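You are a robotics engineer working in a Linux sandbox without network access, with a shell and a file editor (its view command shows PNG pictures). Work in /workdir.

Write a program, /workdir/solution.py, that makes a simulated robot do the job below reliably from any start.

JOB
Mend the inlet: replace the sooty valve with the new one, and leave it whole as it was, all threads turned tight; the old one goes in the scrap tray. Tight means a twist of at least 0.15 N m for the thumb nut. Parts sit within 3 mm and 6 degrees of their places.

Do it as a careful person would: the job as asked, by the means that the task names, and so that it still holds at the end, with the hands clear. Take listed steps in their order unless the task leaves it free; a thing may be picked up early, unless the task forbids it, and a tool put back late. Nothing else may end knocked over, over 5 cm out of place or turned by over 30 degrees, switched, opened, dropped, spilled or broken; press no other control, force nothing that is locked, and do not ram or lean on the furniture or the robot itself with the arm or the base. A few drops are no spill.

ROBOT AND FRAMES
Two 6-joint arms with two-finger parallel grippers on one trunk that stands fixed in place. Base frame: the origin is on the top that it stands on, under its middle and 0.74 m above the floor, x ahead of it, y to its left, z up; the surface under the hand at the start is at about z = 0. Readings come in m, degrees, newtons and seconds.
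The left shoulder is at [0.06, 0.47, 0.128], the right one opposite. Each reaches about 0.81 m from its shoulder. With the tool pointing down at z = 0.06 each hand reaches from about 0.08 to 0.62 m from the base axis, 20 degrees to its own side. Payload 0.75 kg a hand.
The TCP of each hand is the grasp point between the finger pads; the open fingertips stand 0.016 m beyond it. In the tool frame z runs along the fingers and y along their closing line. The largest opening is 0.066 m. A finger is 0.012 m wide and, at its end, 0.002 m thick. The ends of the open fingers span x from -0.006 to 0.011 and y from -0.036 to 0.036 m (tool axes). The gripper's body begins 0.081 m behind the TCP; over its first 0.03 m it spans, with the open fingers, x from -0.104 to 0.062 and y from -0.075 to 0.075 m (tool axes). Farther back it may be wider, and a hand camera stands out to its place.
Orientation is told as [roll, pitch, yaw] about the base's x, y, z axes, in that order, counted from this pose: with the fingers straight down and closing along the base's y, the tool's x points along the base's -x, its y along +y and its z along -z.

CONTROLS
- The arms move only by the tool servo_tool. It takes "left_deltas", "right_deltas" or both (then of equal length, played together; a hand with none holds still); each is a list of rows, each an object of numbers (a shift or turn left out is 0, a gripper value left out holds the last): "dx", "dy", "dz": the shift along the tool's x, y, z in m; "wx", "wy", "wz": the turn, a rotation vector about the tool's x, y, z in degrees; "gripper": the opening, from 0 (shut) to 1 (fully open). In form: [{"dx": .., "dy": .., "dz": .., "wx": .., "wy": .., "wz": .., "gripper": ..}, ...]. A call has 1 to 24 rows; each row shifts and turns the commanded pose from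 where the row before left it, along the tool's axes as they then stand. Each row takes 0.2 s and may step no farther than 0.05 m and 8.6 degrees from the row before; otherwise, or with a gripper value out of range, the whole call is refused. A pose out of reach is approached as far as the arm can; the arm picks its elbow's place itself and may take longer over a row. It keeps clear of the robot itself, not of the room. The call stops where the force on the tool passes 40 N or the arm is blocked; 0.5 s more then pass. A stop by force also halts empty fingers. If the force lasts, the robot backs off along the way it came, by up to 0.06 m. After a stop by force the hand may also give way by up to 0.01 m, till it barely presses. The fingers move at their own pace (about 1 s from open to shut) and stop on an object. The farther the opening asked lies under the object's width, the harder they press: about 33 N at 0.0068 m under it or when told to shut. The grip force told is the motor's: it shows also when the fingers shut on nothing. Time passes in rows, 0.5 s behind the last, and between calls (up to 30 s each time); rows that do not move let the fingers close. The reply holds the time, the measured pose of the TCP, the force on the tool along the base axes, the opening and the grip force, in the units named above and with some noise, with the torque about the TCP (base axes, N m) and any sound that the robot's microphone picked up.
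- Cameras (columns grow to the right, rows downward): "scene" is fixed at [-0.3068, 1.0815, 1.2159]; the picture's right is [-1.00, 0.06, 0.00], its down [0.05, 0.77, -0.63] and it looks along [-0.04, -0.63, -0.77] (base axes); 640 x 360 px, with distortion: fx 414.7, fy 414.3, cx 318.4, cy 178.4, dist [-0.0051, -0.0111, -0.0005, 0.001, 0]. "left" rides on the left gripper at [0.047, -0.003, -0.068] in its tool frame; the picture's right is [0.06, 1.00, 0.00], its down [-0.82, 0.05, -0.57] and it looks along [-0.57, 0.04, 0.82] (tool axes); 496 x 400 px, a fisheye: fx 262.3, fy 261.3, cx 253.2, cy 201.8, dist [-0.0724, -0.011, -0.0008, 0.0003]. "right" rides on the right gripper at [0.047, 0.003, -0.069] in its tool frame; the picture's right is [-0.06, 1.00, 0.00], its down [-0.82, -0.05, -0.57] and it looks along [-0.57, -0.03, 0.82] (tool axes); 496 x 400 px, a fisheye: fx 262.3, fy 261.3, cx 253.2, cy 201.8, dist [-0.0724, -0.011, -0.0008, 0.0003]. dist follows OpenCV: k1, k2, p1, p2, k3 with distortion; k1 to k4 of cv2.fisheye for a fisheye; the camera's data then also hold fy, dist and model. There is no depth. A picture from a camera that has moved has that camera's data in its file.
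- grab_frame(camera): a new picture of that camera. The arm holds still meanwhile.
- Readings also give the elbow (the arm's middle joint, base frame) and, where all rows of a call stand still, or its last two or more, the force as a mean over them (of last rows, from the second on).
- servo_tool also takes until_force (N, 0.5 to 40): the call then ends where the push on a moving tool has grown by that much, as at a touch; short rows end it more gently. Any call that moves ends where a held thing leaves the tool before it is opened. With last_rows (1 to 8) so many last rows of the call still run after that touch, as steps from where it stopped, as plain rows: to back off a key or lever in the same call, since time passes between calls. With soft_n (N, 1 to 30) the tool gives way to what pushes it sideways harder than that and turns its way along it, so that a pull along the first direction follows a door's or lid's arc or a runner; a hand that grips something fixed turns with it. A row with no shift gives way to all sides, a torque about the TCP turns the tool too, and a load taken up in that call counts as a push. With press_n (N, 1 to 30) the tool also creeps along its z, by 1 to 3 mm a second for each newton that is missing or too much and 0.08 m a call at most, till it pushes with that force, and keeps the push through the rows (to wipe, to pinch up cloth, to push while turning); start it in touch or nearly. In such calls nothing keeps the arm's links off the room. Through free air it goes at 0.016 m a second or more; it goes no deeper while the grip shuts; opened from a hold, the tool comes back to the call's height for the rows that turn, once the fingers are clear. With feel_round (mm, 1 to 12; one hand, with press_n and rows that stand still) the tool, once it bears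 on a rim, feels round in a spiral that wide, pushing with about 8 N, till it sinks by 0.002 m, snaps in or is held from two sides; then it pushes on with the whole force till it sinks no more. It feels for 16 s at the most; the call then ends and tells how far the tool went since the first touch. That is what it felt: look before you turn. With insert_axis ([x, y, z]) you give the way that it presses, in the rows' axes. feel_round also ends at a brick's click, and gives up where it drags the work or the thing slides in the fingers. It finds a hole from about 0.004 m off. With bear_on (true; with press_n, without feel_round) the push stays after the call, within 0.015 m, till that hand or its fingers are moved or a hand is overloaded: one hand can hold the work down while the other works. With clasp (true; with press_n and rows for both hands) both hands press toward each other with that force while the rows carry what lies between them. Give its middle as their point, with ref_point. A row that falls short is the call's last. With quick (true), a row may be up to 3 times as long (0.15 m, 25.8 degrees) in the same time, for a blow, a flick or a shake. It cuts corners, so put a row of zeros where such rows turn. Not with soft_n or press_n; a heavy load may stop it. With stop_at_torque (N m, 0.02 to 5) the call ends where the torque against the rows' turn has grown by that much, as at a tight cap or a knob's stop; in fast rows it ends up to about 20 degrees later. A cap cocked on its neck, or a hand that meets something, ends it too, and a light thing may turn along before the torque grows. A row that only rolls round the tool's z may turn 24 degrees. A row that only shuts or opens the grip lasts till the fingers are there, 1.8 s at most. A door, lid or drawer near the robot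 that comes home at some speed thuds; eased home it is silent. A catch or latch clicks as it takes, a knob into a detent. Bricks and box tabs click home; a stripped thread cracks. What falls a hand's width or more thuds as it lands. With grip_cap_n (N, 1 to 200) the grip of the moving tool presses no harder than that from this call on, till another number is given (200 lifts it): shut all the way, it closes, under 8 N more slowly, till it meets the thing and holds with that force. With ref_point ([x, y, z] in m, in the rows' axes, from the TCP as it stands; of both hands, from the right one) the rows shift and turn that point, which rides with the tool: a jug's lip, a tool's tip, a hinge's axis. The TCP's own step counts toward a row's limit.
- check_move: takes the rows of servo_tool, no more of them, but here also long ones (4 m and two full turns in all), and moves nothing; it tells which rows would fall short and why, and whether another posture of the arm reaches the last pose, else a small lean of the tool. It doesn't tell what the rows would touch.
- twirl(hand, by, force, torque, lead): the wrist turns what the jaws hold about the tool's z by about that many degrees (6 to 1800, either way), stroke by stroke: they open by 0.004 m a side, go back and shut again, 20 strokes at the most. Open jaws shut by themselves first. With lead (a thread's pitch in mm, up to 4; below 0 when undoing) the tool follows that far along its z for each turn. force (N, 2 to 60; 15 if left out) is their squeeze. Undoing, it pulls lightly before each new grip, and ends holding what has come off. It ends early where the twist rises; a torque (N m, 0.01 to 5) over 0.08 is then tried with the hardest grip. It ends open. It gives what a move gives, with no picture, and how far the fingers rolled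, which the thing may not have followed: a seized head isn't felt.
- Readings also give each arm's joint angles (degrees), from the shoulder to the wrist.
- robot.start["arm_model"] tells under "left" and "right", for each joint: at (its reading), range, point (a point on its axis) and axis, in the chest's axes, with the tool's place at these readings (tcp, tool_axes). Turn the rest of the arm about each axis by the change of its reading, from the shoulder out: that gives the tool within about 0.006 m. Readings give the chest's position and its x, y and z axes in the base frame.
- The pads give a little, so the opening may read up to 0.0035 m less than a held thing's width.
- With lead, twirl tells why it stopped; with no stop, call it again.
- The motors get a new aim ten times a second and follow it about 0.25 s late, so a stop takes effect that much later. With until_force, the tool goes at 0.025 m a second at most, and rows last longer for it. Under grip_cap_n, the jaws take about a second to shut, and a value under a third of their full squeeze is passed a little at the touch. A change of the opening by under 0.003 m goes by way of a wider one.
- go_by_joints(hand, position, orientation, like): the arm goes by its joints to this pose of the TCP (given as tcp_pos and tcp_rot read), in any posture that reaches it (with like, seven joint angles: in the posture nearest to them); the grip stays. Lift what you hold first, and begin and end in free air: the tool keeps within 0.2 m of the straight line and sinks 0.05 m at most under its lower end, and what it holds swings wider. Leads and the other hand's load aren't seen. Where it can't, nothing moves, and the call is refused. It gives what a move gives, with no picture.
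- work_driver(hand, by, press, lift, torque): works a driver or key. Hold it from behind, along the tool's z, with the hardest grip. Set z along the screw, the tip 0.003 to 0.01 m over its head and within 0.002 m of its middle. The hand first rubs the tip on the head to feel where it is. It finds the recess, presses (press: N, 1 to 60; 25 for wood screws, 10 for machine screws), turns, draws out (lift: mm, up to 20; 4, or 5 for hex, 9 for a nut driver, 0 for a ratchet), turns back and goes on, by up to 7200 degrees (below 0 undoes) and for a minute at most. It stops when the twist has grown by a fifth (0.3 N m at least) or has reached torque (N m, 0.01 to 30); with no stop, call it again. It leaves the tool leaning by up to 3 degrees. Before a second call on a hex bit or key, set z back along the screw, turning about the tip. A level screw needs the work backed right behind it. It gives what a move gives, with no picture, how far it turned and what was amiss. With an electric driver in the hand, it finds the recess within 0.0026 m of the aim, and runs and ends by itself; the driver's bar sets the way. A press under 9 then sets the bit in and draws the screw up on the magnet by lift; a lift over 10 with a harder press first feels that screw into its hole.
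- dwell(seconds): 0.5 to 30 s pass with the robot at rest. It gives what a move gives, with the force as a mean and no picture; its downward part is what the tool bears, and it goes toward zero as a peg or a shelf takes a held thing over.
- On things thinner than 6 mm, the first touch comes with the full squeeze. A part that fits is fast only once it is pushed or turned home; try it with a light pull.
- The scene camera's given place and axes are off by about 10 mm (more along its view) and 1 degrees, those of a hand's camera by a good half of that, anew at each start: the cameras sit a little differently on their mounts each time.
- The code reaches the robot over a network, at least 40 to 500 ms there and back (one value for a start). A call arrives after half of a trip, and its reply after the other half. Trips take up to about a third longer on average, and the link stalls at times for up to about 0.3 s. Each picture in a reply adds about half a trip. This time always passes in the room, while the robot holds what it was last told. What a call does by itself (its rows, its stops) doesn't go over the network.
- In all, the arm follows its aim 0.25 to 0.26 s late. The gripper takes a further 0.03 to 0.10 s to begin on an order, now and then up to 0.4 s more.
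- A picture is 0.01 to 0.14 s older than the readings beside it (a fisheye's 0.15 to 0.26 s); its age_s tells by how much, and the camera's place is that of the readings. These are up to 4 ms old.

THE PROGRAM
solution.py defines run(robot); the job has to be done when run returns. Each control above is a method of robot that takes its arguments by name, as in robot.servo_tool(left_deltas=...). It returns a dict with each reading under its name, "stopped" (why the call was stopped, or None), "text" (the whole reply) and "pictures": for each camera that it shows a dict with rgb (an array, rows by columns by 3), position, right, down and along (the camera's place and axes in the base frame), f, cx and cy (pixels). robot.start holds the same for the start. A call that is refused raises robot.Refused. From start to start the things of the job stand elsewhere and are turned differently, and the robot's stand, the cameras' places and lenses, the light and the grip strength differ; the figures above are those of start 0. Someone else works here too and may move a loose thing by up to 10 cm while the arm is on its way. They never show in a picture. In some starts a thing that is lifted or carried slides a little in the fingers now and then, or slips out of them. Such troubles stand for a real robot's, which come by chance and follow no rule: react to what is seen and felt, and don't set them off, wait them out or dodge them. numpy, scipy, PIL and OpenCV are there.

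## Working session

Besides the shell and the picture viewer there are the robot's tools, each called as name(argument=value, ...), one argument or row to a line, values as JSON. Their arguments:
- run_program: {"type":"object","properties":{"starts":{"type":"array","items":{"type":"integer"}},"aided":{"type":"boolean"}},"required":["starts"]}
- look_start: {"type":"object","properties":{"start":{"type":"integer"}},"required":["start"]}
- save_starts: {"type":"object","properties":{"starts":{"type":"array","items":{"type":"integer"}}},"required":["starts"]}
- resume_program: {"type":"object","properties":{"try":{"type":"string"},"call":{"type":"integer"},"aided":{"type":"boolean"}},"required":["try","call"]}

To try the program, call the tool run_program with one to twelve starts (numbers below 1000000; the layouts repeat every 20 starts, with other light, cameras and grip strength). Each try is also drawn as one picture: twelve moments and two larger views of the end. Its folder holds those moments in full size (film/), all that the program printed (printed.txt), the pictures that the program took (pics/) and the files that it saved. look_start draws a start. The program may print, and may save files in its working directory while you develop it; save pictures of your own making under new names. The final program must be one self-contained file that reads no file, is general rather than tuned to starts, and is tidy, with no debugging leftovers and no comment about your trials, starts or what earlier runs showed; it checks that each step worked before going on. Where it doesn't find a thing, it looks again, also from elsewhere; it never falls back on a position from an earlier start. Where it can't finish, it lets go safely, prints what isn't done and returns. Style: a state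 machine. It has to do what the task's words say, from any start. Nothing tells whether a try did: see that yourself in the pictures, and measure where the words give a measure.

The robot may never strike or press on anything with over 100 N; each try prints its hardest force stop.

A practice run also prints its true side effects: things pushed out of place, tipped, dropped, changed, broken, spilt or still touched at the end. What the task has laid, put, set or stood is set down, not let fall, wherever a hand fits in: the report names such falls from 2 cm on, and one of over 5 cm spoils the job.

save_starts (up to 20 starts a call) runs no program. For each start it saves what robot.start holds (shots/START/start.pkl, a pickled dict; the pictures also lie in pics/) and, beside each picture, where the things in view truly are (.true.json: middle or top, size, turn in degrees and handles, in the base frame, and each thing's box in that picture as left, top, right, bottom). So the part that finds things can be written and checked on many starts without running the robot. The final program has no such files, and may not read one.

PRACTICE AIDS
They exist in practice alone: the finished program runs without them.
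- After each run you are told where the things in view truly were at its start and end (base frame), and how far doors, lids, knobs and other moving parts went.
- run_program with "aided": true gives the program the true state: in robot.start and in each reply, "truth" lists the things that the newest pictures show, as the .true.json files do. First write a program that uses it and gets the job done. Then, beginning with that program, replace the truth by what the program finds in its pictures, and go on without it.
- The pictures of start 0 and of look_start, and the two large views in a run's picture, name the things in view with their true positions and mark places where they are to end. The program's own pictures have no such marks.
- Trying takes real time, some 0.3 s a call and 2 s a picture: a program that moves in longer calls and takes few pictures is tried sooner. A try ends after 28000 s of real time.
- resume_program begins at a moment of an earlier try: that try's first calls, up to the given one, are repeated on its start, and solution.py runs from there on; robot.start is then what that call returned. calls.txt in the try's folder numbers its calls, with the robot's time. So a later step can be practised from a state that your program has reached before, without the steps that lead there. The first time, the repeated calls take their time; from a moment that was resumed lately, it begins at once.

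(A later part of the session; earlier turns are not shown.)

```bash
cd /workdir && cat src/50_arm.py
```

```text
# ------------------------------------------------------------------ the arms

UPPER_ARM, FOREARM, HAND_LENGTH, ELBOW_SET = 0.30594, 0.3, 0.2, np.radians(11.31)
JOINT_LOW, JOINT_HIGH = np.radians([[-170, -100, 24, -170, 8, -170], [170, 67, 170, 170, 123, 170]])
FRICTION_BAND = np.radians([0.12, 0.62, 0.25, 0.15, 0.2, 0.15])
FULL_OPENING = 0.066


def about(axis, a):
    c, s = np.cos(a), np.sin(a)
    return np.array([[c, -s, 0], [s, c, 0], [0, 0, 1]] if axis is Z else [[c, 0, s], [0, 1, 0], [-s, 0, c]])


class Linkage:
    """Waist, shoulder, elbow and a three-axis wrist, in the base frame."""

    def __init__(self, shoulder):
        self.shoulder = shoulder

    def elbow(self, q):
        return self.shoulder + UPPER_ARM * about(Z, q[0]) @ about(Y, q[1] + ELBOW_SET)[:, 2]

    def links(self, q):
        """The tool's pose, the elbow, the wrist and the joints' axes."""
        waist = about(Z, q[0])
        forearm = waist @ about(Y, q[1] + q[2])
        rolled = forearm @ about(Z, q[3])
        R = rolled @ about(Y, q[4]) @ about(Z, q[5])
        elbow = self.elbow(q)
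        wrist = elbow + FOREARM * forearm[:, 2]
        axes = np.array([Z, waist[:, 1], waist[:, 1], forearm[:, 2], rolled[:, 1], R[:, 2]])
        return pose(R, wrist + HAND_LENGTH * R[:, 2]), elbow, wrist, axes

    def tool(self, q):
        return self.links(q)[0]

    def weights(self, q):
        """Roughly the moments of the arm's weight at its joints, in N m."""
        T, elbow, wrist, axes = self.links(q)
        places, loads = np.array([elbow, wrist, apply(T, -0.11 * Z)]), np.array([9.0, 6.0, 8.0])
        pivots = [self.shoulder, self.shoulder, elbow, wrist, wrist, wrist]
        borne = loads * (np.arange(3) >= np.array([0, 0, 1, 2, 2, 2])[:, None])
        return (axes * np.cross(borne @ places - borne.sum(1)[:, None] * pivots, -Z)).sum(1)

    def joints(self, T):
        """The joint angles for a tool pose; out of reach, the arm points at it."""
        x, y, z = T[:3, 3] - HAND_LENGTH * T[:3, 2] - self.shoulder
        span = x * x + y * y + z * z
        bend = np.arccos(np.clip((span - UPPER_ARM ** 2 - FOREARM ** 2) / (2 * UPPER_ARM * FOREARM), -1, 1))
        upper = np.arctan2(np.hypot(x, y), z) - np.arctan2(FOREARM * np.sin(bend), UPPER_ARM + FOREARM * np.cos(bend))
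        M = (about(Z, np.arctan2(y, x)) @ about(Y, upper + bend)).T @ T[:3, :3]
        return np.array([np.arctan2(y, x), upper - ELBOW_SET, bend + ELBOW_SET, np.arctan2(M[1, 2], M[0, 2]),
                         np.arccos(np.clip(M[2, 2], -1, 1)), np.arctan2(M[2, 1], -M[2, 0])])


class Belief:
    """A Kalman filter over all that the pictures tell of the arms and the housing."""

    def __init__(self):
        self.x, self.cov = np.zeros(0), np.zeros((0, 0))

    def add(self, deviations):
        """New states, which start at zero; gives their slice."""
        self.x, self.cov = np.r_[self.x, np.zeros(len(deviations))], block_diag(self.cov, np.diag(deviations) ** 2)
        return slice(len(self.x) - len(deviations), len(self.x))

    def loosen(self, states, deviations):
        self.cov[states, states] += np.diag(deviations) ** 2

    def slope(self, function):
        back = inverse(function(self.x))
        return np.array([six(back @ function(self.x + 1e-5 * e)) for e in np.eye(len(self.x))]).T / 1e-5

    def doubt(self, function):
        """The covariance of the pose that function(state) predicts."""
        H = self.slope(function)
        return H @ self.cov @ H.T

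    def learn(self, function, fit, floor):
        """Takes in a fit of the pose that function(state) predicts."""
        before = self.x
        for _ in range(3):
            H = self.slope(function)
            info, pull = fit.evidence(function(self.x), floor)
            cov = np.linalg.solve(np.eye(len(H.T)) + self.cov @ H.T @ info @ H, self.cov)
            self.x = before + cov @ H.T @ (pull + info @ H @ (self.x - before))
        self.cov = (cov + cov.T) / 2


class Housing:
    """The housing stands loose on the board, so that it may slide and turn."""

    def __init__(self, belief):
        self.belief, self.slide = belief, belief.add(np.zeros(3))

    def at(self, x):
        return nudge(np.insert(x[self.slide], 2, np.zeros(3)))

    @property
    def pose(self):
        return self.at(self.belief.x)

    def unsettle(self, metres):
        self.belief.loosen(self.slide, [metres, metres, 9 * metres])


class Calibration:
    """Where hand and camera truly are on the bench for given joint readings.

    Its states: the bench's pose, the joints' offsets, their give under the arm's weight, the camera's seat.
    """

    def __init__(self, belief, linkage, side):
        self.belief, self.linkage, self.bench = belief, linkage, np.eye(4)
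        axes = np.array([[0.0595 * side, 0.998, 0], [-0.817, 0.049 * side, -0.5745], [-0.5742, 0.034 * side, 0.818]])
        self.mount = pose(Rotation.from_matrix(axes.T).as_matrix(), (0.047, -0.003 * side, -0.069))
        self.stand = belief.add(np.r_[0.02, 0.02, 0.003, np.radians([0.2, 0.2, 4])])
        self.offsets = belief.add(np.radians([0.7, 0.7, 0.7, 1, 1, 1]))
        self.give = belief.add(np.radians([0, 0.15, 0.3, 1.5, 1.5, 0]))
        self.askew = belief.add(np.r_[0.003, 0.003, 0.006, np.radians([0.4, 0.4, 0.4])])

    def bent(self, q, x):
        return x[self.offsets] + x[self.give] * self.linkage.weights(q)

    def base(self, x):
        """The robot's base frame on the bench."""
        return inverse(self.bench @ nudge(x[self.stand]))

    def tool(self, q, x):
        return self.base(x) @ self.linkage.tool(q + self.bent(q, x))

    def seat(self, x):
        """The camera's pose in the tool frame."""
        return self.mount @ nudge(x[self.askew])

    def camera(self, q, x):
        return self.tool(q, x) @ self.seat(x)

    def joints(self, T, x):
        """The readings at which the tool truly has the pose T."""
        q = true = self.linkage.joints(inverse(self.base(x)) @ T)
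        for _ in range(2):
            q = true - self.bent(q, x)
        return q

    def loosen(self, travel):
        """What the model leaves out grows with the way that the joints have gone."""
        self.belief.loosen(self.offsets, np.sqrt(np.minimum(abs(travel), 1.0)) * np.radians(0.3))


class Arm:
    """One arm, moved to true poses on the bench.

    Friction holds each joint within a band round its aim, so the aim leads the joint by half that band.
    """

    def __init__(self, robot, name, belief):
        self.robot, self.name, self.side, self.belief = robot, name, 1 if name == "left" else -1, belief
        self.linkage = Linkage(np.add(robot.start["arm_model"][name]["point"][1], robot.start["chest position"]))
        self.calibration = Calibration(belief, self.linkage, self.side)
        self.gains, self.load = 1.0, None
        self.q = self.readings(robot.start)
        self.hear(robot.start)
        self.aim = self.q.copy()

    def readings(self, reply):
        R = Rotation.from_euler("xyz", reply[self.name + "_tcp_rot"], degrees=True).as_matrix() @ DOWN
        return self.linkage.joints(pose(R, reply[self.name + "_tcp_pos"]))

    def hear(self, reply):
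        before, self.q = self.q, self.readings(reply)
        self.calibration.loosen(self.q - before)
        self.width, self.squeeze = reply[self.name + "_grip_width"], reply[self.name + "_grasp_force"]
        self.stopped, self.twist = reply["stopped"], reply[self.name + "_moment"][2]
        return reply

    @property
    def pose(self):
        return self.tool(self.q)

    @property
    def camera(self):
        return self.calibration.camera(self.q, self.belief.x)

    @property
    def base(self):
        return self.calibration.base(self.belief.x)

    def tool(self, q):
        return self.calibration.tool(q, self.belief.x)

    def joints(self, T):
        return self.calibration.joints(T, self.belief.x)

    def rough_joints(self, T):
        """The same for planning, without the arm's give."""
        return self.linkage.joints(inverse(self.base) @ T) - self.belief.x[self.calibration.offsets]

    def allows(self, q, margin=0.0):
        """Whether a posture keeps the joints within their ranges, by a margin in degrees, and the elbow off the wall."""
        return ((np.minimum(q - JOINT_LOW, JOINT_HIGH - q) > np.radians(margin)).all()
                and apply(self.base, self.linkage.elbow(q))[1] > WALL + 0.078 + 0.004 * margin)

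    def servo(self, rows, **options):
        for i in range(0, len(rows), 24):
            self.hear(self.robot.servo_tool(**{self.name + "_deltas": rows[i:i + 24]}, **options))
            if self.stopped:
                self.aim = self.q
                return False
        return True

    def rows_to(self, aim):
        rows, before = [], self.linkage.tool(self.aim)
        for T in between(before, self.linkage.tool(aim), 0.048, 8.3):
            x, before = six(inverse(before) @ T), T
            rows.append(dict(zip(("dx", "dy", "dz", "wx", "wy", "wz"), np.r_[x[:3], np.degrees(x[3:])].tolist())))
        self.aim = aim
        return rows

    def follow(self, path, touching=False, opening=None):
        """Takes the joints along a path of readings; False if the arm was stopped."""
        start, at, rows, lead = self.q, self.q, [], np.zeros(6)
        for q in path:
            going = abs(q - at) > np.radians(0.04)
            lead, at = np.where(going, np.sign(q - at), lead), np.where(going, q, at)
            rows += self.rows_to(at + lead * FRICTION_BAND)
        rows += [{}] + self.rows_to(at)
        if opening is not None:
            rows[0]["gripper"] = min(opening / FULL_OPENING, 1.0)
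        if not self.servo(rows):
            return False
        if not touching:
            trust = 0.8 if abs(at - start).max() > np.radians(8) else 0.45
            self.aim = self.aim + trust * abs(lead) * (self.q - self.aim)
        return True

    def line(self, goal, step=0.02, start=None):
        """Readings along the straight way to goal, slower toward its end."""
        start = self.pose if start is None else start
        way = between(start, goal, step, 250 * step)
        way[-1:] = between(([start] + way)[-2], goal, step / 2.5, 100 * step)
        return [self.joints(T) for T in way]

    def swing(self, first, last):
        """Readings along the way that the joints go evenly, slower toward both ends."""
        n = int(max(distance(self.linkage.tool(first), self.linkage.tool(last))[0] / 0.025, np.degrees(abs(last - first).max()) / 5)) + 2
        return [first + (last - first) * (1 - np.cos(np.pi * k / n)) / 2 for k in range(1, n + 1)]

    def settle(self, goal, within=0.0008, point=np.zeros(3), tries=4):
        """Creeps up on goal until a point of the tool lies over its place."""
        for _ in range(tries):
            miss = apply(self.pose, point) - apply(goal, point)
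            if np.linalg.norm(miss * (1, 1, 0.5)) < within and distance(self.pose, goal)[1] < 0.7:
                return
            self.follow(self.line(goal, 0.01))

    def roll(self, to, step=22, **options):
        """Turns the last joint alone to an angle in degrees."""
        by = to - np.degrees(self.aim[5])
        n = int(np.ceil(abs(by) / step))
        self.aim = np.r_[self.aim[:5], np.radians(to)]
        return self.servo([{"wz": by / n} for _ in range(n)] + [{}, {}], **options)

    def grip(self, opening, force=200):
        return self.servo([{"gripper": min(opening / FULL_OPENING, 1.0)}, {}, {}], grip_cap_n=force)

    def picture(self):
        return View(self.robot.grab_frame(camera=self.name)["pictures"][self.name], self.gains)

    def measure_mount(self, view):
        """Finds the camera's seat, and its white balance, from the fingers that it sees."""
        def fingers(x):
            return inverse(self.calibration.seat(x))
        prior, doubt = fingers(self.belief.x), self.belief.doubt(fingers) * 4
        fit = max((Fit(view, finger_lines(self.width), prior, doubt, 30, shift(0, 0, z) @ prior)
                   for z in (0, -0.006, 0.006, -0.012, 0.012)), key=lambda fit: fit.score)
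        if fit.good < 50:
            return False
        self.belief.learn(fingers, fit, spread(0.0002, 0.1))
        mask = sum(silhouette(view, FINGER.lumps[:1], fit.T @ F) for F in finger_poses(self.width))
        black = view.rgb[(cv2.erode(mask, np.ones((9, 9))) > 0) & view.covered() & (view.rgb.sum(-1) < 220)].mean(0)
        self.gains = self.gains * black.mean() / black
        return True
```

```bash
cd /workdir && cat src/60_bench.py
```

```text
# ------------------------------------------------------------------ seeing and moving on the bench

class Trouble(Exception):
    """A step did not work."""


def least(option):
    return option[0]


class Bench:
    """What is known of the bench and the parts, and how the arms look at it and move over it."""

    def __init__(self, robot):
        self.belief, self.chance = Belief(), np.random.default_rng(0)
        self.housing = Housing(self.belief)
        self.arms = [Arm(robot, name, self.belief) for name in ("left", "right")]
        valve_lies = [turned(-Z, Y, roll) for roll in (0, 25, 51, 80, 110, 145, 180)] + [(0, 0.59, -0.81)]
        manifold_lies = [-Z, -X, (0.38, 0, 0.92), (0.75, 0, 0.66)] + [
            (x, side * y, z) for side in (1, -1) for x, y, z in ((-0.68, 0.73, 0), (0.12, 0.5, 0.86))]
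        self.old = Part("sooty valve", SOOTY_VALVE, "soot", VALVE_GRASPS, 2, valve_lies)
        self.new = Part("new valve", NEW_VALVE, "red", VALVE_GRASPS, 2, valve_lies)
        self.manifold = Part("manifold", MANIFOLD, "grey", MANIFOLD_GRASPS, 1, manifold_lies)
        self.nuts = [Part("thumb nut", NUT, "brass", NUT_GRASPS, 12, [-Z, Z, (0.98, 0, -0.2)]) for _ in NUT_SEATS]
        self.tray = Part("scrap tray", SCRAP_TRAY, "yellow", [], 2, [-Z], spread((0.004, 0.004, 0.0007), (0.3, 0.3, 5)))
        self.parts = [self.old, self.manifold, *self.nuts, self.tray, self.new]
        for part, seat in zip(self.parts, [VALVE_SEAT, MANIFOLD_SEAT, *NUT_SEATS]):
            part.put(self.housing, seat)
        self.tray.offset, self.new.offset = shift(-0.05, -0.175, 0), shift(-0.03, 0.17, 0)

    def seated(self, part):
        return part.carrier is self.housing and not part.lost

    def placed(self, but=()):
        return [(part.shape, part.place) for part in self.parts if part not in but and not part.lost]

    def in_tray(self, p):
        return not self.tray.lost and bool((abs(apply(inverse(self.tray.place), p)[:2]) < TRAY).all())

    def open_ground(self, p):
        """Whether p lies over the free part of the table."""
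        low = np.array([[p[0], p[1], 0.005]])
        return (TABLE_EDGE < p[0] < 0.2 and abs(p[1]) < 0.6 and STAND.clearance(apply(inverse(self.arms[0].base), low)) > 0
                and SURROUNDINGS.lumps[1].clearance(low)[0] > 0)

    def ground(self, p):
        """The height of what a loose thing lies on at p."""
        if self.in_tray(p):
            return self.tray.place[2, 3] + TRAY_FLOOR
        if (abs(apply(inverse(self.housing.pose), p)[:2]) < PLATE).all():
            return PLATE_TOP
        return BOARD_TOP if (abs(p[:2]) < BOARD).all() else 0.0

    # ---- seeing

    def blockers(self, arm, but):
        """What may hide something from the arm's camera."""
        other = self.arms[arm is self.arms[0]]
        return hand_shapes(arm.pose, arm.width)[1:] + hand_shapes(other.pose, other.width) + self.placed(but)

    def look(self, arm, view=None, but=None):
        """Takes a picture and corrects the belief by what it shows of the housing and the parts seated on it."""
        view, back = view or arm.picture(), inverse(self.housing.pose)

        def housing(x):
            return inverse(arm.calibration.camera(arm.q, x)) @ self.housing.at(x)

        seated = [part for part in self.parts if self.seated(part) and part is not but]
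        lines = visible([(HOUSING, np.eye(4))] + [(part.shape, part.offset) for part in seated],
                        [(shape, back @ T) for shape, T in self.blockers(arm, seated)])
        floor = around(0.1 * Z, spread(0.00025, 0.12))
        prior, doubt = housing(self.belief.x), self.belief.doubt(housing) + 9 * floor
        best = None
        for slid in (0, 0.004, 0.012):
            wider = doubt + np.diag([slid, slid, 0, 0, 0, 9 * slid]) ** 2
            metres = np.sqrt(np.diag(around(-0.1 * Z, wider))[:3].max())
            fit = Fit(view, lines, prior, wider, np.clip(800 * metres / np.linalg.norm(apply(prior, 0.12 * Z)), 6, 30))
            if not best or (fit.share > 0.55 and fit.score > best[0].score + 8):
                best = fit, slid
            if fit.sought < 60 or (fit.share > 0.55 and fit.surprise < 16):
                break
        fit, slid = best
        view.anchored = fit.good > 9 + 0.42 * fit.sought
        if view.anchored:
            self.housing.unsettle(slid)
            self.belief.learn(housing, fit, floor)
        return view

    def find_housing(self, arm, first):
        """Finds the housing in a picture from above, wherever it stands."""
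        view = arm.picture()
        if first or not self.look(arm, view).anchored:
            x, y = self.housing.pose[:2, 3]
            score, T = find_plate(view, arm.camera, (x - 0.13, x + 0.13), (y - 0.13, y + 0.13), range(-32, 33, 4))
            if score > 0.4 and first:
                arm.calibration.bench = arm.calibration.bench @ T
            elif score > 0.4:
                self.belief.x[self.housing.slide] = six(T)[[0, 1, 5]]
                self.housing.unsettle(0.005)
            if not self.look(arm, view).anchored:
                raise Trouble("the housing is not seen")

    def fit_part(self, arm, view, part, T, doubt, reach, start=np.eye(4)):
        """Fits a part, expected at T, to a picture; start is the first guess of how far it is off."""
        others = [(shape, inverse(T @ start) @ place) for shape, place in [(HOUSING, self.housing.pose)] + self.blockers(arm, [part])]
        prior = inverse(arm.camera) @ T
        fit = Fit(view, visible([(part.shape, np.eye(4))], others), prior, doubt, reach, prior @ start)
        fit.place, fit.sound = arm.camera @ fit.T, fit.good >= 20 and fit.share > 0.55
        return fit

    def sightings(self, arm, view, part):
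        """For each patch in a picture that could be the part, the poses that would explain it."""
        hidden = ~view.covered()
        for shape, T in [(HOUSING, self.housing.pose), (STAND, arm.base)] + self.blockers(arm, [part]):
            lumps = [lump for lump in shape.lumps if lump.colour != "blue" and (lump.colour != "yellow" or part in self.nuts)]
            hidden |= silhouette(view, lumps, inverse(arm.camera) @ T) > 0
        found = [[T for overlap, T in guesses(view, arm.camera, part, blob, (~hidden).astype(np.uint8), self.ground)[:6]
                  if overlap > 0.5 and self.open_ground(T[:3, 3])] for blob in blobs(view, part.colour, hidden)]
        return [poses for poses in found if poses]

    def locate(self, arm, view, part):
        """Finds a part that lies on the bench, where it was or anywhere else in the picture.

        The view keeps, as hints, the spots where something like the part was seen.
        """
        fits = [] if part.lost else [self.fit_part(arm, view, part, part.place, part.doubt, 14)]
        if not fits or not fits[0].sound or fits[0].share < 0.75:
            sightings = self.sightings(arm, view, part)
            fits += [self.fit_part(arm, view, part, T, part.doubt * 4, 10) for poses in sightings for T in poses]
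            view.hints = [apply(poses[0], part.skin.mean(0)) for poses in sightings]
        merits = [fit.sound * fit.score * fit.share * (1 if k or part.lost else 1.3) for k, fit in enumerate(fits)]
        if max(merits, default=0) <= 0:
            return False
        fit = fits[np.argmax(merits)]
        self.learn_height(arm, part, fit)
        part.put(Table, part.nearest_twin(arm.camera @ fit.T, part.place))
        return True

    def learn_height(self, arm, part, fit):
        """Corrects the belief of the hand's height by a part that rests on the ground."""
        afloat = min(p[2] - self.ground(p) for p in apply(fit.place, part.shape.corners))
        if abs(afloat) < 0.006 and part is not self.tray:
            rested, level = raised(fit.place, -afloat), adjoint(pose(fit.place[:3, :3].T))
            self.belief.learn(lambda x: inverse(arm.calibration.camera(arm.q, x)) @ rested, fit,
                              level @ spread((0.05, 0.05, 0.0008), 30) @ level.T)

    def seats(self, part):
        """The seats on the housing that are open to a part."""
        if part in self.nuts:
            taken = [nut.offset for nut in self.nuts if nut is not part and self.seated(nut)]
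            return [seat for seat in NUT_SEATS if self.seated(self.manifold) and all(distance(seat, T)[0] > STUD_Y for T in taken)]
        filled = any(self.seated(valve) for valve in (self.old, self.new) if valve is not part)
        return [MANIFOLD_SEAT] * filled if part is self.manifold else [VALVE_SEAT] * (not filled and part is not self.tray)

    def find_on_housing(self, arm, view, part):
        """Finds a part on its seat, or hanging on the studs above it."""
        def best(tries):
            fits = [(self.fit_part(arm, view, part, self.housing.pose @ raised(seat, height) @ tilt, part.doubt / 4, 10), seat)
                    for height, tilt in tries for seat in self.seats(part)]
            return max((found for found in fits if found[0].sound), key=lambda found: found[0].score, default=(None, None))

        fit, seat = best([(THREAD * (part in self.nuts), np.eye(4))])
        if not fit or fit.share < 0.75:
            fit, seat = best(itertools.product((0, 0.008, 0.016, 0.024), [turn(axis, a) for axis, a in ((X, 0), (X, 14), (X, -14), (Y, 18), (Y, -18))]))
        if not fit:
            return False
        away = inverse(self.housing.pose @ seat) @ fit.place
        if np.linalg.norm(away[:2, 3]) < 0.0025 and angle(away[:3, 2], Z) < 4 and away[2, 3] < (0.009 if part in self.nuts else 0.0025):
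            part.put(self.housing, self.housing.pose @ raised(seat, away[2, 3] * (part in self.nuts)))
        else:
            part.put(Table, fit.place)
        return True

    def measure_play(self, arm, part):
        """Measures where a seated flange lies within the play that the studs leave it."""
        fit = self.fit_part(arm, self.look(arm, but=part), part, part.place, spread((0.0012, 0.0012, 0.0005), (0.2, 0.2, 1)), 8)
        if fit.sound:
            part.offset = part.offset @ nudge(six(inverse(part.place) @ fit.place) * (1, 1, 0, 0, 0, 1))

    def measure_hold(self, arm, view):
        """Measures how the held part sits in the fingers, between which it may have slid or swung."""
        part = arm.load
        pinch = inverse(part.offset) @ shift(apply(part.offset, part.grasp.contact))

        def attempt(metres, degrees, start=np.eye(4)):
            doubt = adjoint(pinch) @ spread(metres, degrees) @ adjoint(pinch).T
            return self.fit_part(arm, view, part, part.place, doubt, 12, pinch @ start @ inverse(pinch))

        best = attempt((0.002, 0.0006, 0.003), (1.5, 6, 1.5))
        if not best.sound or best.share < 0.68 or best.surprise > 12:
            slides = [(0, 0, 0.003), (0, 0, 0.01), (0, 0, -0.005), (0.007, 0, 0.003), (-0.007, 0, 0.003)]
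            for swung, slide in itertools.product((0, -18, 18, -40, 40), slides):
                fit = attempt((0.005, 0.0008, 0.008), (2, 15, 2), shift(slide) @ turn(Y, swung))
                if fit.sound and fit.score > best.score + 4 * best.sound:
                    best = fit
                if best.sound and best.share > 0.8:
                    break
        if best.sound:
            part.put(arm, best.place)
        return best.sound

    # ---- moving

    def obstacles(self, arm, but=(), hands=True):
        """Shapes with the motions that take the bench's points into their frames."""
        other = self.arms[arm is self.arms[0]]
        things = [(shape, np.eye(4)) for shape in (GROUND, POSTS, SURROUNDINGS)] + [(HOUSING, self.housing.pose), (STAND, arm.base)]
        things += self.placed([arm.load, *but]) + (hand_shapes(other.pose, other.width) if hands else [])
        return [(shape, inverse(T)) for shape, T in things]

    def room(self, obstacles, tool, opening, load=None):
        """The least distance from the obstacles that the hand, and what it holds, has at a pose."""
        points = [HAND_SKIN] + [apply(F, FINGER_SKIN) for F in finger_poses(opening)]
        points = apply(tool, np.vstack(points + ([apply(load.offset, load.skin)] if load else [])))
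        return min(shape.clearance(apply(back, points), 0.02) for shape, back in obstacles)

    def reachable(self, arm, T):
        """T, drawn toward the shoulder if it is out of reach."""
        inward = unit((apply(arm.base, arm.linkage.shoulder) - T[:3, 3]) * (1, 1, 0))
        for back in np.arange(0, 0.15, 0.004):
            q = arm.joints(shift(back * inward) @ T)
            if q[2] > JOINT_LOW[2] + np.radians(3) and q[4] < JOINT_HIGH[4] - np.radians(0.5):
                return shift(back * inward) @ T
        return T

    def route(self, arm, goal, opening):
        """The readings along a clear way to goal, or None; a short and low one if there is any."""
        obstacles, width = self.obstacles(arm), max(arm.width, opening or 0)
        ends = [(T[:2, 3], self.room(obstacles, T, width, arm.load)) for T in (arm.pose, goal)]

        def clear(q):
            T = arm.tool(q)
            need = min([0.012] + [room - 0.001 + 0.2 * np.linalg.norm(T[:2, 3] - end) for end, room in ends])
            return arm.allows(q, -2) and T[2, 2] < 0.3 and self.room(obstacles, T, width, arm.load) > need

        return self.hop(arm, goal, clear) or self.detour(arm, goal, clear)

    def hop(self, arm, goal, clear):
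        """The shortest way that goes up, across with a bend at most, and down."""
        ends, ways, shafts = [arm.pose, goal], [], {}
        for height in [0] * int(np.linalg.norm((goal - arm.pose)[:2, 3]) < 0.08) + [0.09, 0.13, 0.17, 0.2, 0.23, 0.27]:
            a, b = (self.reachable(arm, raised(T, height - T[2, 3])) if T[2, 3] < height - 0.003 else T for T in ends)
            middle = arm.tool((arm.joints(a) + arm.joints(b)) / 2)
            bends = [[shift(*aside, 0) @ T] for T in (a, middle, b) for r in (0.05, 0.11) for aside in ring(r, n=8) if height]
            for stops in ([a, *bend, b] for bend in [[]] + bends):
                length = np.linalg.norm(np.diff([T[:3, 3] for T in (ends[0], *stops, goal)], axis=0), axis=1).sum()
                ways.append((length + 0.2 * height + 0.08 * len(stops), height, stops))
        for _, height, stops in sorted(ways, key=least):
            if height not in shafts:
                up = arm.line(stops[0]) if stops[0] is not ends[0] else []
                down = arm.line(goal, start=stops[-1]) if stops[-1] is not goal else []
                shafts[height] = up, down, all(map(clear, up + down))
            up, down, free = shafts[height]
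            if free and all(clear(arm.joints(T)) for T in stops[1:-1]):
                across = [q for a, b in zip(stops, stops[1:]) for q in arm.swing(arm.joints(a), arm.joints(b))]
                if all(map(clear, across[1::3] + across[2::3] + across[::3])):
                    return up + across + down
        return None

    def detour(self, arm, goal, clear):
        """A winding way, found by growing trees of postures from both ends till they meet."""
        ends = [arm.q, arm.joints(goal)]
        trees = [[[q]] for q in ends]
        for k in range(400 * bool(clear(ends[1]))):
            aim = ends[k % 2] + self.chance.normal(size=6) * self.chance.uniform(0.1, 0.7)
            for tree in trees[::(-1) ** k]:
                near = min(tree, key=lambda way: abs(way[-1] - aim).sum())
                run = arm.swing(near[-1], aim)
                free = list(itertools.takewhile(clear, run))
                aim = aim if len(free) == len(run) else ([near[-1]] + free)[len(free) * 2 // 3]
                tree.append(near + [aim])
            if trees[0][-1][-1] is trees[1][-1][-1]:
                stops, path = trees[0][-1] + trees[1][-1][::-1], []
                while len(stops) > 1:
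                    far = next((i for i in range(len(stops) - 1, 1, -1) if all(map(clear, arm.swing(stops[0], stops[i])))), 1)
                    path, stops = path + arm.swing(stops[0], stops[far]), stops[far:]
                return path
        return None

    def move(self, arm, path, **options):
        if not arm.follow(path, **options):
            raise Trouble(f"the {arm.name} arm was stopped: {arm.stopped}")

    def travel(self, arm, goal, opening=None):
        path = self.route(arm, goal, opening)
        if not path:
            raise Trouble(f"the {arm.name} arm finds no clear way")
        self.move(arm, path, opening=opening)

    def home(self, arm):
        return arm.base @ downward((0.3, 0.46 * arm.side, 0.29))

    def take_turn(self, arm):
        """Sends the other arm out of the way."""
        for other in self.arms:
            if other is not arm and distance(other.pose, self.home(other))[0] > 0.05:
                self.travel(other, self.home(other))
```

```bash
cd /workdir && cat src/65_plans.py src/70_hands.py
```

```text
# ------------------------------------------------------------------ choosing hands, grasps and places

class Planner(Bench):
    """Weighs the ways of taking a part from where it is to where it is wanted.

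    Holds that have led to trouble count as dearer from then on.
    """

    def __init__(self, robot):
        super().__init__(robot)
        self.setbacks, self.attempt = Counter(), []

    def ease(self, arm, T, lift=0.0):
        """The cost of working at the tool pose T, and up to lift above it; infinite if the arm cannot."""
        q = arm.rough_joints(T)
        if not (arm.allows(q, 1.5) and (not lift or arm.allows(arm.rough_joints(raised(T, lift))))):
            return np.inf
        q = np.degrees(q)
        return (max(0, 60 - q[2]) / 12 + max(0, abs(q[5]) - 110) / 30 + abs(q[5]) / 400
                + max(0, 35 - q[4]) / 10 + max(0, abs(q[3]) - 70) / 40 + max(0, abs(q[0]) - 100) / 10)

    def crowding(self, obstacles, T, opening):
        """The cost of the lack of room round a hand that comes to T along its fingers."""
        room = min(self.room(obstacles, T @ shift(0, 0, -back), opening) for back in (0, 0.02))
        return max(0, 0.006 - room) * 400 if room > 0.001 else np.inf

    def options(self, part, holds, places, lift, picking=False):
        """For each hold (arm, grasp) that can work at one of the places (cost, pose): the least cost and that pose."""
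        found, obstacles = {}, {arm: self.obstacles(arm, [part], hands=False) for arm in self.arms}
        for arm, grasp in holds:
            best = (np.inf, None)
            poses = [(cost + more, T @ skew) for cost, T in places for more, skew in grasp.skews[:None if picking else 1]]
            for cost, T in sorted(poses, key=least):
                if cost < best[0] - 0.1 and (T @ grasp.T)[2, 2] < -0.35:
                    cost += self.ease(arm, T @ grasp.T, lift)
                    if cost < best[0] - 0.1:
                        best = min(best, (cost + self.crowding(obstacles[arm], T @ grasp.T, grasp.opening), T), key=least)
            if best[0] < np.inf:
                found[arm, grasp] = best[0] + grasp.cost / 2 + self.setbacks[arm, grasp] + self.setbacks[arm, part], best[1]
        return found

    def sources(self, part):
        """The holds in which a part can be taken up as it lies."""
        holds = [(arm, grasp) for arm in self.arms for grasp in part.grasps if grasp.use == UNDOING or not self.seated(part)]
        return self.options(part, holds, [(0, part.place)], 0.03 if self.seated(part) and part not in self.nuts else 0.012, True)

    def plan(self, part, places, lift, seating=False):
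        """The best way to take a part to one of the places, or None: the holds (arm, grasp, pose of the part) and that place.

        A part that lies so that no fitting grasp can take it is passed from one hand to the other in the air.
        """
        sources, places = self.sources(part), [(cost, T @ twin) for cost, T in places for twin in part.twins]
        targets = self.options(part, [hold for hold in sources if hold[1].use >= FITTING or not seating], places, lift)
        if targets:
            key = min(targets, key=lambda key: sources[key][0] + targets[key][0])
            return [(*key, sources[key][1])], targets[key][1]
        takers = [arm for arm in self.arms if any(giver is not arm for giver, _ in sources)]
        targets = self.options(part, [(arm, grasp) for arm in takers for grasp in part.grasps if grasp.use == UNDOING], places, lift)
        pairs = sorted(((sources[a][0] + targets[b][0], a, b) for a in sources for b in targets if a[0] is not b[0]), key=least)
        ways = []
        for cost, (giver, first), (taker, second) in pairs:
            giving = [(shape, inverse(T)) for shape, T in hand_shapes(first.T, first.opening)]
            cost += self.crowding(giving, second.T, second.opening)
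            if cost < np.inf:
                more, T = self.meeting(part, giver, first, taker, second)
                ways.append((cost + more, [(giver, first, sources[giver, first][1]), (taker, second, T)], targets[taker, second][1]))
                if len(ways) >= 6 and min(way[0] for way in ways) < np.inf or len(ways) >= 20:
                    break
        return min((way for way in ways if way[0] < np.inf), key=least, default=[None])[1:] or None

    def stepping_stone(self, part, *errand):
        """A free place to which one hand can take a part; if it can be, one from which the errand can be planned."""
        was, sources, found = part.place, self.sources(part), []
        places = [(cost / 2 + 2 * bool(k) + 3 * self.chance.random(), T) for cost, spot in self.parking(part)
                  for k, T in self.attitudes(part, spot) if distance(T, was)[0] > 0.04]
        for _, T in sorted(places, key=least) if sources else ():
            if self.options(part, sources, [(0, T)], 0.02):
                part.put(Table, T)
                way = self.plan(part, *errand)
                part.put(Table, was)
                found.insert(0 if way else len(found), T)
                if way or len(found) == 10:
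                    break
        return found[0] if found else None

    def attitudes(self, part, spot):
        """The poses in which a part may be laid down on a spot, numbered by the side that it lies on."""
        return [(k, part.resting(turn(Z, yaw) @ R, spot[:2, 3], self.ground(spot[:3, 3])))
                for k, R in enumerate(part.lying) for yaw in range(0, 360, 45)]

    def stroke(self, part):
        """A way to push a part toward open ground with shut fingertips: the arm, its first pose and the push; or None."""
        points, obstacles = apply(part.place, part.skin), {arm: self.obstacles(arm, [part], hands=False) for arm in self.arms}
        things, strokes = obstacles[self.arms[0]], []
        leans = [(lean / 25, turn(Z, toward) @ turn(Y, lean) @ turn(Z, roll) @ pose(DOWN) @ shift(-FINGER_TIP))
                 for lean in (0, 20, 40, 55) for toward in range(0, 360, 45 if lean else 360) for roll in range(0, 360, 45)]
        for way in np.c_[ring(1, n=16), np.zeros(16)]:
            length = next((s - 0.01 for s in np.arange(0.01, 0.075, 0.01)
                           if min(shape.clearance(apply(back, points + s * way + 0.003 * Z)) for shape, back in things) < 0), 0.07)
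            end, tip = part.middle + length * way, part.middle + (((points - part.middle) @ way).min() - 0.009) * way
            tip[2] = max(points[:, 2].min(), self.ground(tip)) + 0.0045
            openness = sum(min(shape.clearance(apply(back, [(*end[:2], z)]), far) for shape, back in things[1:])
                           for z, far in ((0.025, 0.04), (0.1, 0.12)))
            if length > 0.015 and self.open_ground(end):
                cost = 2 * self.chance.random() - 60 * openness
                strokes += [(cost + more, shift(tip) @ T, (length + 0.009) * way) for more, T in leans]
        for (_, T, push), arm in itertools.product(sorted(strokes, key=least), self.arms):
            if (self.ease(arm, T, 0.02) + self.ease(arm, shift(push) @ T) < 4
                    and self.crowding(obstacles[arm] + [(part.shape, inverse(part.place))], T, 0) < np.inf
                    and all(self.crowding(obstacles[arm], shift(push * s) @ T, 0) < np.inf for s in (1, 0.7, 0.35))):
                return arm, T, push
        return None

    def meeting(self, part, giver, first, taker, second):
        """The best pose in the air for passing a part from one grasp to another, and its cost."""
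        level = aligning(first.T[:3, 2] - second.T[:3, 2], taker.side * Y) @ shift(-second.contact)
        turns = [turn(Z, yaw) @ turn(X, pitch) @ turn(Y, roll) @ level
                 for yaw in (-30, 0, 30) for pitch in (-20, 0, 20) for roll in range(0, 360, 30)]
        turns = [R for R in turns if max((R @ grasp.T)[2, 2] for grasp in (first, second)) < 0.2]
        poses = []
        for R, p in itertools.product(turns, itertools.product((-0.1, -0.02), (-0.12, 0, 0.12, 0.2), (0.13, 0.18, 0.24))):
            T = shift(p) @ R
            cost = 15 * p[2] + (self.ground(np.array(p)) > BOARD_TOP) + self.ease(giver, T @ first.T)
            if cost < np.inf:
                poses.append((cost + self.ease(taker, T @ second.T) + self.ease(taker, T @ second.T @ shift(0, 0, -0.04)) / 4, T))
        obstacles = self.obstacles(giver, [part], hands=False)
        for cost, T in sorted(poses, key=least):
            if cost < np.inf and all(self.room(obstacles, T @ grasp.T @ shift(0, 0, -back), grasp.opening) > 0.015
                                     for grasp in (first, second) for back in (0, 0.04)):
                return cost, T
        return np.inf, None

    def parking(self, part):
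        """Free places for a part, with their costs: near by, and away from the mast, the table's edge and the new valve."""
        places = []
        for x, y in [*itertools.product((-0.165, -0.21), np.arange(-0.28, 0.29, 0.04)),
                     *itertools.product((-0.08, 0, 0.07), (-0.33, 0.33)), (0.07, -0.16), (0.07, -0.2)]:
            T = part.resting(np.eye(4), (x, y), self.ground(np.array([x, y, 0])))
            others = [(other, other.shape.clearance(apply(inverse(other.place) @ T, part.skin), 0.15))
                      for other in self.parts if other is not part and not other.lost and other.carrier is Table]
            from_base = apply(inverse(self.arms[0].base), (x, y, 0))
            from_mast = np.linalg.norm(from_base[:2])
            if from_base[0] > 0.02 and from_mast > 0.16 and all(room > (0.012 if other is self.tray else 0.045) for other, room in others):
                near = sum(max(0, 0.15 - room) for other, room in others if other is self.new)
                over_tray = np.mean([self.in_tray(p) for p in np.linspace(part.place[:3, 3], T[:3, 3], 10)])
                places.append((4 * np.hypot(x, y) + 15 * near + 2 * over_tray + 15 * max(0, 0.24 - from_mast)
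                               + 10 * max(0, 0.1 - from_base[0]) + 0.5 * (x > 0.05), T))
        return places

    def vantages(self, spot, height):
        """Arms and tool poses from which a spot is in plain sight, the handiest first."""
        found = []
        for arm, yaw, aside in itertools.product(self.arms, range(0, 360, 30), (0.5, 0.1)):
            T = downward(spot + height * Z, yaw) @ shift(aside * height, 0, 0)
            cost, eye = self.ease(arm, T) + (0.5 - aside) + distance(T, arm.pose)[0], apply(T, arm.calibration.mount[:3, 3])
            if cost < np.inf:
                obstacles = self.obstacles(arm, hands=False)
                hidden = any(shape.hides(apply(back, eye), apply(back, [spot + 0.02 * Z]), 0.003)[0] for shape, back in obstacles[1:])
                if self.room(obstacles, T, FULL_OPENING) > 0.012:
                    found.append((cost + 4 * hidden, arm, T))
        return [option[1:] for option in sorted(found, key=least)]
# ------------------------------------------------------------------ handling the parts

class Awkward(Exception):
    """A part lies so that no hand can take it where it is wanted."""


class Hands(Planner):
    """Picking parts up, passing them on, setting them down and putting them over the studs."""

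    def approach(self, part, places, lift, seating=False):
        """Plans the way of a part, looks at it closely and brings the open fingers round it."""
        for _ in range(4):
            way = self.plan(part, places, lift, seating)
            if not way:
                raise Awkward(part, places, lift, seating)
            (arm, grasp, T), *_ = way[0]
            self.attempt = [key for hand, hold, _ in way[0] for key in ((hand, hold), (hand, part))]
            entry = inverse(part.place) @ T @ grasp.T
            self.take_turn(arm)
            self.travel(arm, self.reachable(arm, part.place @ entry @ shift(0, 0, -0.04)), grasp.opening)
            view = self.look(arm)
            if not (view.anchored if self.seated(part) else self.locate(arm, view, part)):
                if not self.seated(part):
                    part.lose()
                raise Trouble(f"the {part.name} is not where it was")
            goal = part.place @ entry
            if (np.less(distance(goal, T @ grasp.T), (0.012, 15)).all() and self.ease(arm, goal) < np.inf
                    and self.crowding(self.obstacles(arm, [part]), goal, grasp.opening) < np.inf):
                self.move(arm, arm.line(self.reachable(arm, goal @ shift(0, 0, -0.022))))
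                self.move(arm, arm.line(goal, 0.008))
                arm.settle(goal, 0.001)
                return way
        raise Trouble(f"the {part.name} keeps out of reach")

    def close(self, arm, part, grasp):
        arm.grip(0, 15)
        note('close', arm.width, grasp.width)
        if not -0.004 < arm.width - grasp.width < (0.015 if grasp.skews[1:] else 0.003):
            arm.grip(grasp.opening)
            raise Trouble(f"the fingers did not close on the {part.name} as they should")
        arm.grip(0, 35)
        self.hold(arm, part, grasp)

    def hold(self, arm, part, grasp):
        """Notes that the fingers have centred and squared a part between them."""
        held = inverse(arm.pose) @ part.place
        square = aligning(held[:3, :3] @ grasp.T[:3, 1], Y) @ pose(held[:3, :3])
        part.put(arm, arm.pose @ shift(apply(held, grasp.contact) * (1, 0, 1)) @ square @ shift(-grasp.contact))
        part.grasp, arm.load = grasp, part

    def check_hold(self, arm):
        """Looks at the held part, to see that it is still there and how it sits."""
        part, view = arm.load, self.look(arm)
        view.shows_load = self.measure_hold(arm, view)
        note('hold', arm.width, mm(six(part.offset @ part.grasp.T)))
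        if abs(arm.width - part.grasp.width + 0.0005) > 0.0045:
            raise Trouble(f"the {part.name} has slipped")
        return view

    def lift(self, arm, height):
        self.move(arm, arm.line(self.reachable(arm, raised(arm.pose, min(height, 0.03))), 0.006))
        if height > 0.03:
            self.move(arm, arm.line(self.reachable(arm, raised(arm.pose, height - 0.03))))
        self.check_hold(arm)

    def fetch(self, part, places, lift, seating=False):
        """Takes a part up in a grasp that serves one of the places; gives the arm and that place."""
        holds, place = self.approach(part, places, lift, seating)
        arm, grasp, _ = holds[0]
        clear = 0.04 if self.seated(part) else 0.025
        self.close(arm, part, grasp)
        self.lift(arm, clear)
        for taker, grasp, T in holds[1:]:
            self.pass_on(arm, taker, grasp, T)
            arm = taker
        return arm, place

    def pass_on(self, giver, taker, grasp, T):
        """Hands the held part over at the pose T."""
        part = giver.load
        self.travel(giver, self.tool_for(part, T))
        self.travel(taker, part.place @ grasp.T @ shift(0, 0, -0.045), grasp.opening)
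        for back in (0.025, 0):
            fit = self.fit_part(taker, self.look(taker), part, part.place, around(grasp.contact, spread(0.005, 6)), 24)
            if not fit.sound:
                raise Trouble(f"the {part.name} is not seen in the other hand")
            part.put(giver, fit.place)
            self.move(taker, taker.line(part.place @ grasp.T @ shift(0, 0, -back), 0.008))
        taker.settle(part.place @ grasp.T, 0.001)
        opening = part.grasp.width + 0.012
        self.close(taker, part, grasp)
        self.withdraw(giver, opening)
        self.take_turn(taker)
        self.check_hold(taker)

    def tool_for(self, part, T):
        return T @ inverse(part.offset)

    def hover(self, arm, place, height):
        """Brings the held part over its place and measures it there."""
        self.travel(arm, self.reachable(arm, self.tool_for(arm.load, raised(place, height))))
        return self.check_hold(arm)

    def touch_down(self, arm, goal, beyond):
        """Lowers the hand to goal and on, by beyond at the most, till something bears it."""
        self.move(arm, arm.line(raised(goal, 0.002), 0.006), touching=True)
        for depth in np.arange(0.001, beyond, 0.002):
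            self.move(arm, arm.line(raised(goal, -depth), 0.003), touching=True)
            if (arm.pose - goal)[2, 3] + depth > 0.0025:
                return True
        return False

    def withdraw(self, arm, opening):
        arm.grip(opening)
        arm.load = None
        arm.aim = arm.q + np.clip(arm.aim - arm.q, -FRICTION_BAND, FRICTION_BAND)
        self.move(arm, arm.line(self.reachable(arm, arm.pose @ shift(0, 0, -0.04)), 0.008))

    def release(self, arm, carrier, place):
        part = arm.load
        part.put(carrier, place)
        self.withdraw(arm, min(arm.width + 0.011, part.grasp.opening))

    def set_down(self, arm, place):
        part = arm.load
        self.hover(arm, place, 0.02)
        goal = self.tool_for(part, place)
        self.move(arm, arm.line(raised(goal, 0.008), 0.008))
        arm.settle(raised(goal, 0.008), 0.0015)
        self.touch_down(arm, goal, 0.02)
        note('set down', part.name, mm(gap(part.place, place)))
        self.release(arm, Table, part.place)
        if not self.locate(arm, self.look(arm), part):
            part.lose()
            raise Trouble(f"the {part.name} is not seen where it was set down")
        note('lies', part.name, mm(gap(part.place, place)))

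    def put_over_studs(self, arm, seat):
        """Puts the held part over the studs, in line with its seat on the housing."""
        part, tips = arm.load, STUD_TOP - seat[2, 3]
        entry = max(tips, -part.shape.corners[:, 2].min())

        def goal(height, aside=(0, 0)):
            return shift(*aside, 0) @ self.tool_for(part, self.housing.pose @ raised(seat, height))

        if part is self.new:
            self.travel(arm, self.reachable(arm, raised(goal(tips), 0.03) @ shift(-0.05, 0, 0)))
            self.look(arm)
        self.hover(arm, self.housing.pose @ seat, tips + 0.012)
        if part is not self.new:
            self.measure_play(arm, self.new if part is self.manifold else self.manifold)
        for aside in [(0, 0), *ring(0.0012, n=7)[[0, 3, 6, 2, 5, 1, 4]], *ring(0.0022, n=7)]:
            self.move(arm, arm.line(goal(entry + 0.004), 0.004))
            if not self.check_hold(arm).shows_load:
                raise Trouble(f"the {part.name} is not seen in the fingers")
            arm.settle(goal(entry + 0.0025, aside), 0.0005, part.offset[:3, 3], 6)
            note('over', mm(gap(part.place, self.housing.pose @ raised(seat, tips))))
            self.move(arm, arm.line(goal(tips - 0.0055, aside), 0.002), touching=True)
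            self.housing.unsettle(0.0005)
            felt, seen = part.place[2, 3], self.check_hold(arm).shows_load
            note('seen', mm(gap(part.place, self.housing.pose @ raised(seat, tips))), 'felt %.1f' % (1000 * (felt - STUD_TOP)))
            if seen and max(felt, part.place[2, 3]) < STUD_TOP - 0.002:
                return
        raise Trouble(f"the {part.name} does not go over the studs")

    def seat_flange(self, part, seat):
        """Fetches a valve or the manifold and slides it down the studs to its seat."""
        arm, place = self.fetch(part, [(0, self.housing.pose @ seat)], 0.035, seating=True)
        seat = part.nearest_twin(seat, inverse(self.housing.pose) @ place)
        self.put_over_studs(arm, seat)
        self.touch_down(arm, self.tool_for(part, self.housing.pose @ seat), 0.008)
        note('home', mm(gap(part.place, self.housing.pose @ seat)))
        self.housing.unsettle(0.0005)
        self.release(arm, Table, part.place)
        if not self.find_on_housing(arm, self.look(arm), part) or not self.seated(part):
            raise Trouble(f"the {part.name} is not down on its seat")

    def sweep(self, part):
        """Pushes a part that no hand can take a little way over the ground."""
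        stroke = self.stroke(part)
        if not stroke:
            raise Trouble(f"no hand can get at the {part.name} as it lies")
        arm, T, push = stroke
        note('sweep', arm.name, mm(six(T)), push)
        self.take_turn(arm)
        self.travel(arm, self.reachable(arm, T @ shift(0, 0, -0.03)), 0)
        self.look(arm)
        self.move(arm, arm.line(T, 0.008))
        self.move(arm, arm.line(shift(push) @ T, 0.005), touching=True)
        part.put(Table, shift(0.8 * push) @ part.place)
        part.lose()
        self.withdraw(arm, 0)

    def put_away(self, arm):
        """Sets down what a hand holds in whatever way it can."""
        part, obstacles = arm.load, self.obstacles(arm)
        places = [(cost + 0.5 * k + self.ease(arm, self.tool_for(part, T), 0.02), T) for cost, spot in self.parking(part)
                  for k, T in self.attitudes(part, spot) if self.tool_for(part, T)[2, 2] < -0.5]
        for cost, T in sorted(places, key=least):
            if cost < np.inf and self.crowding(obstacles, self.tool_for(part, T), arm.width + 0.011) < np.inf:
                return self.set_down(arm, T)
        raise Trouble(f"there is no place for the {part.name}")
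```

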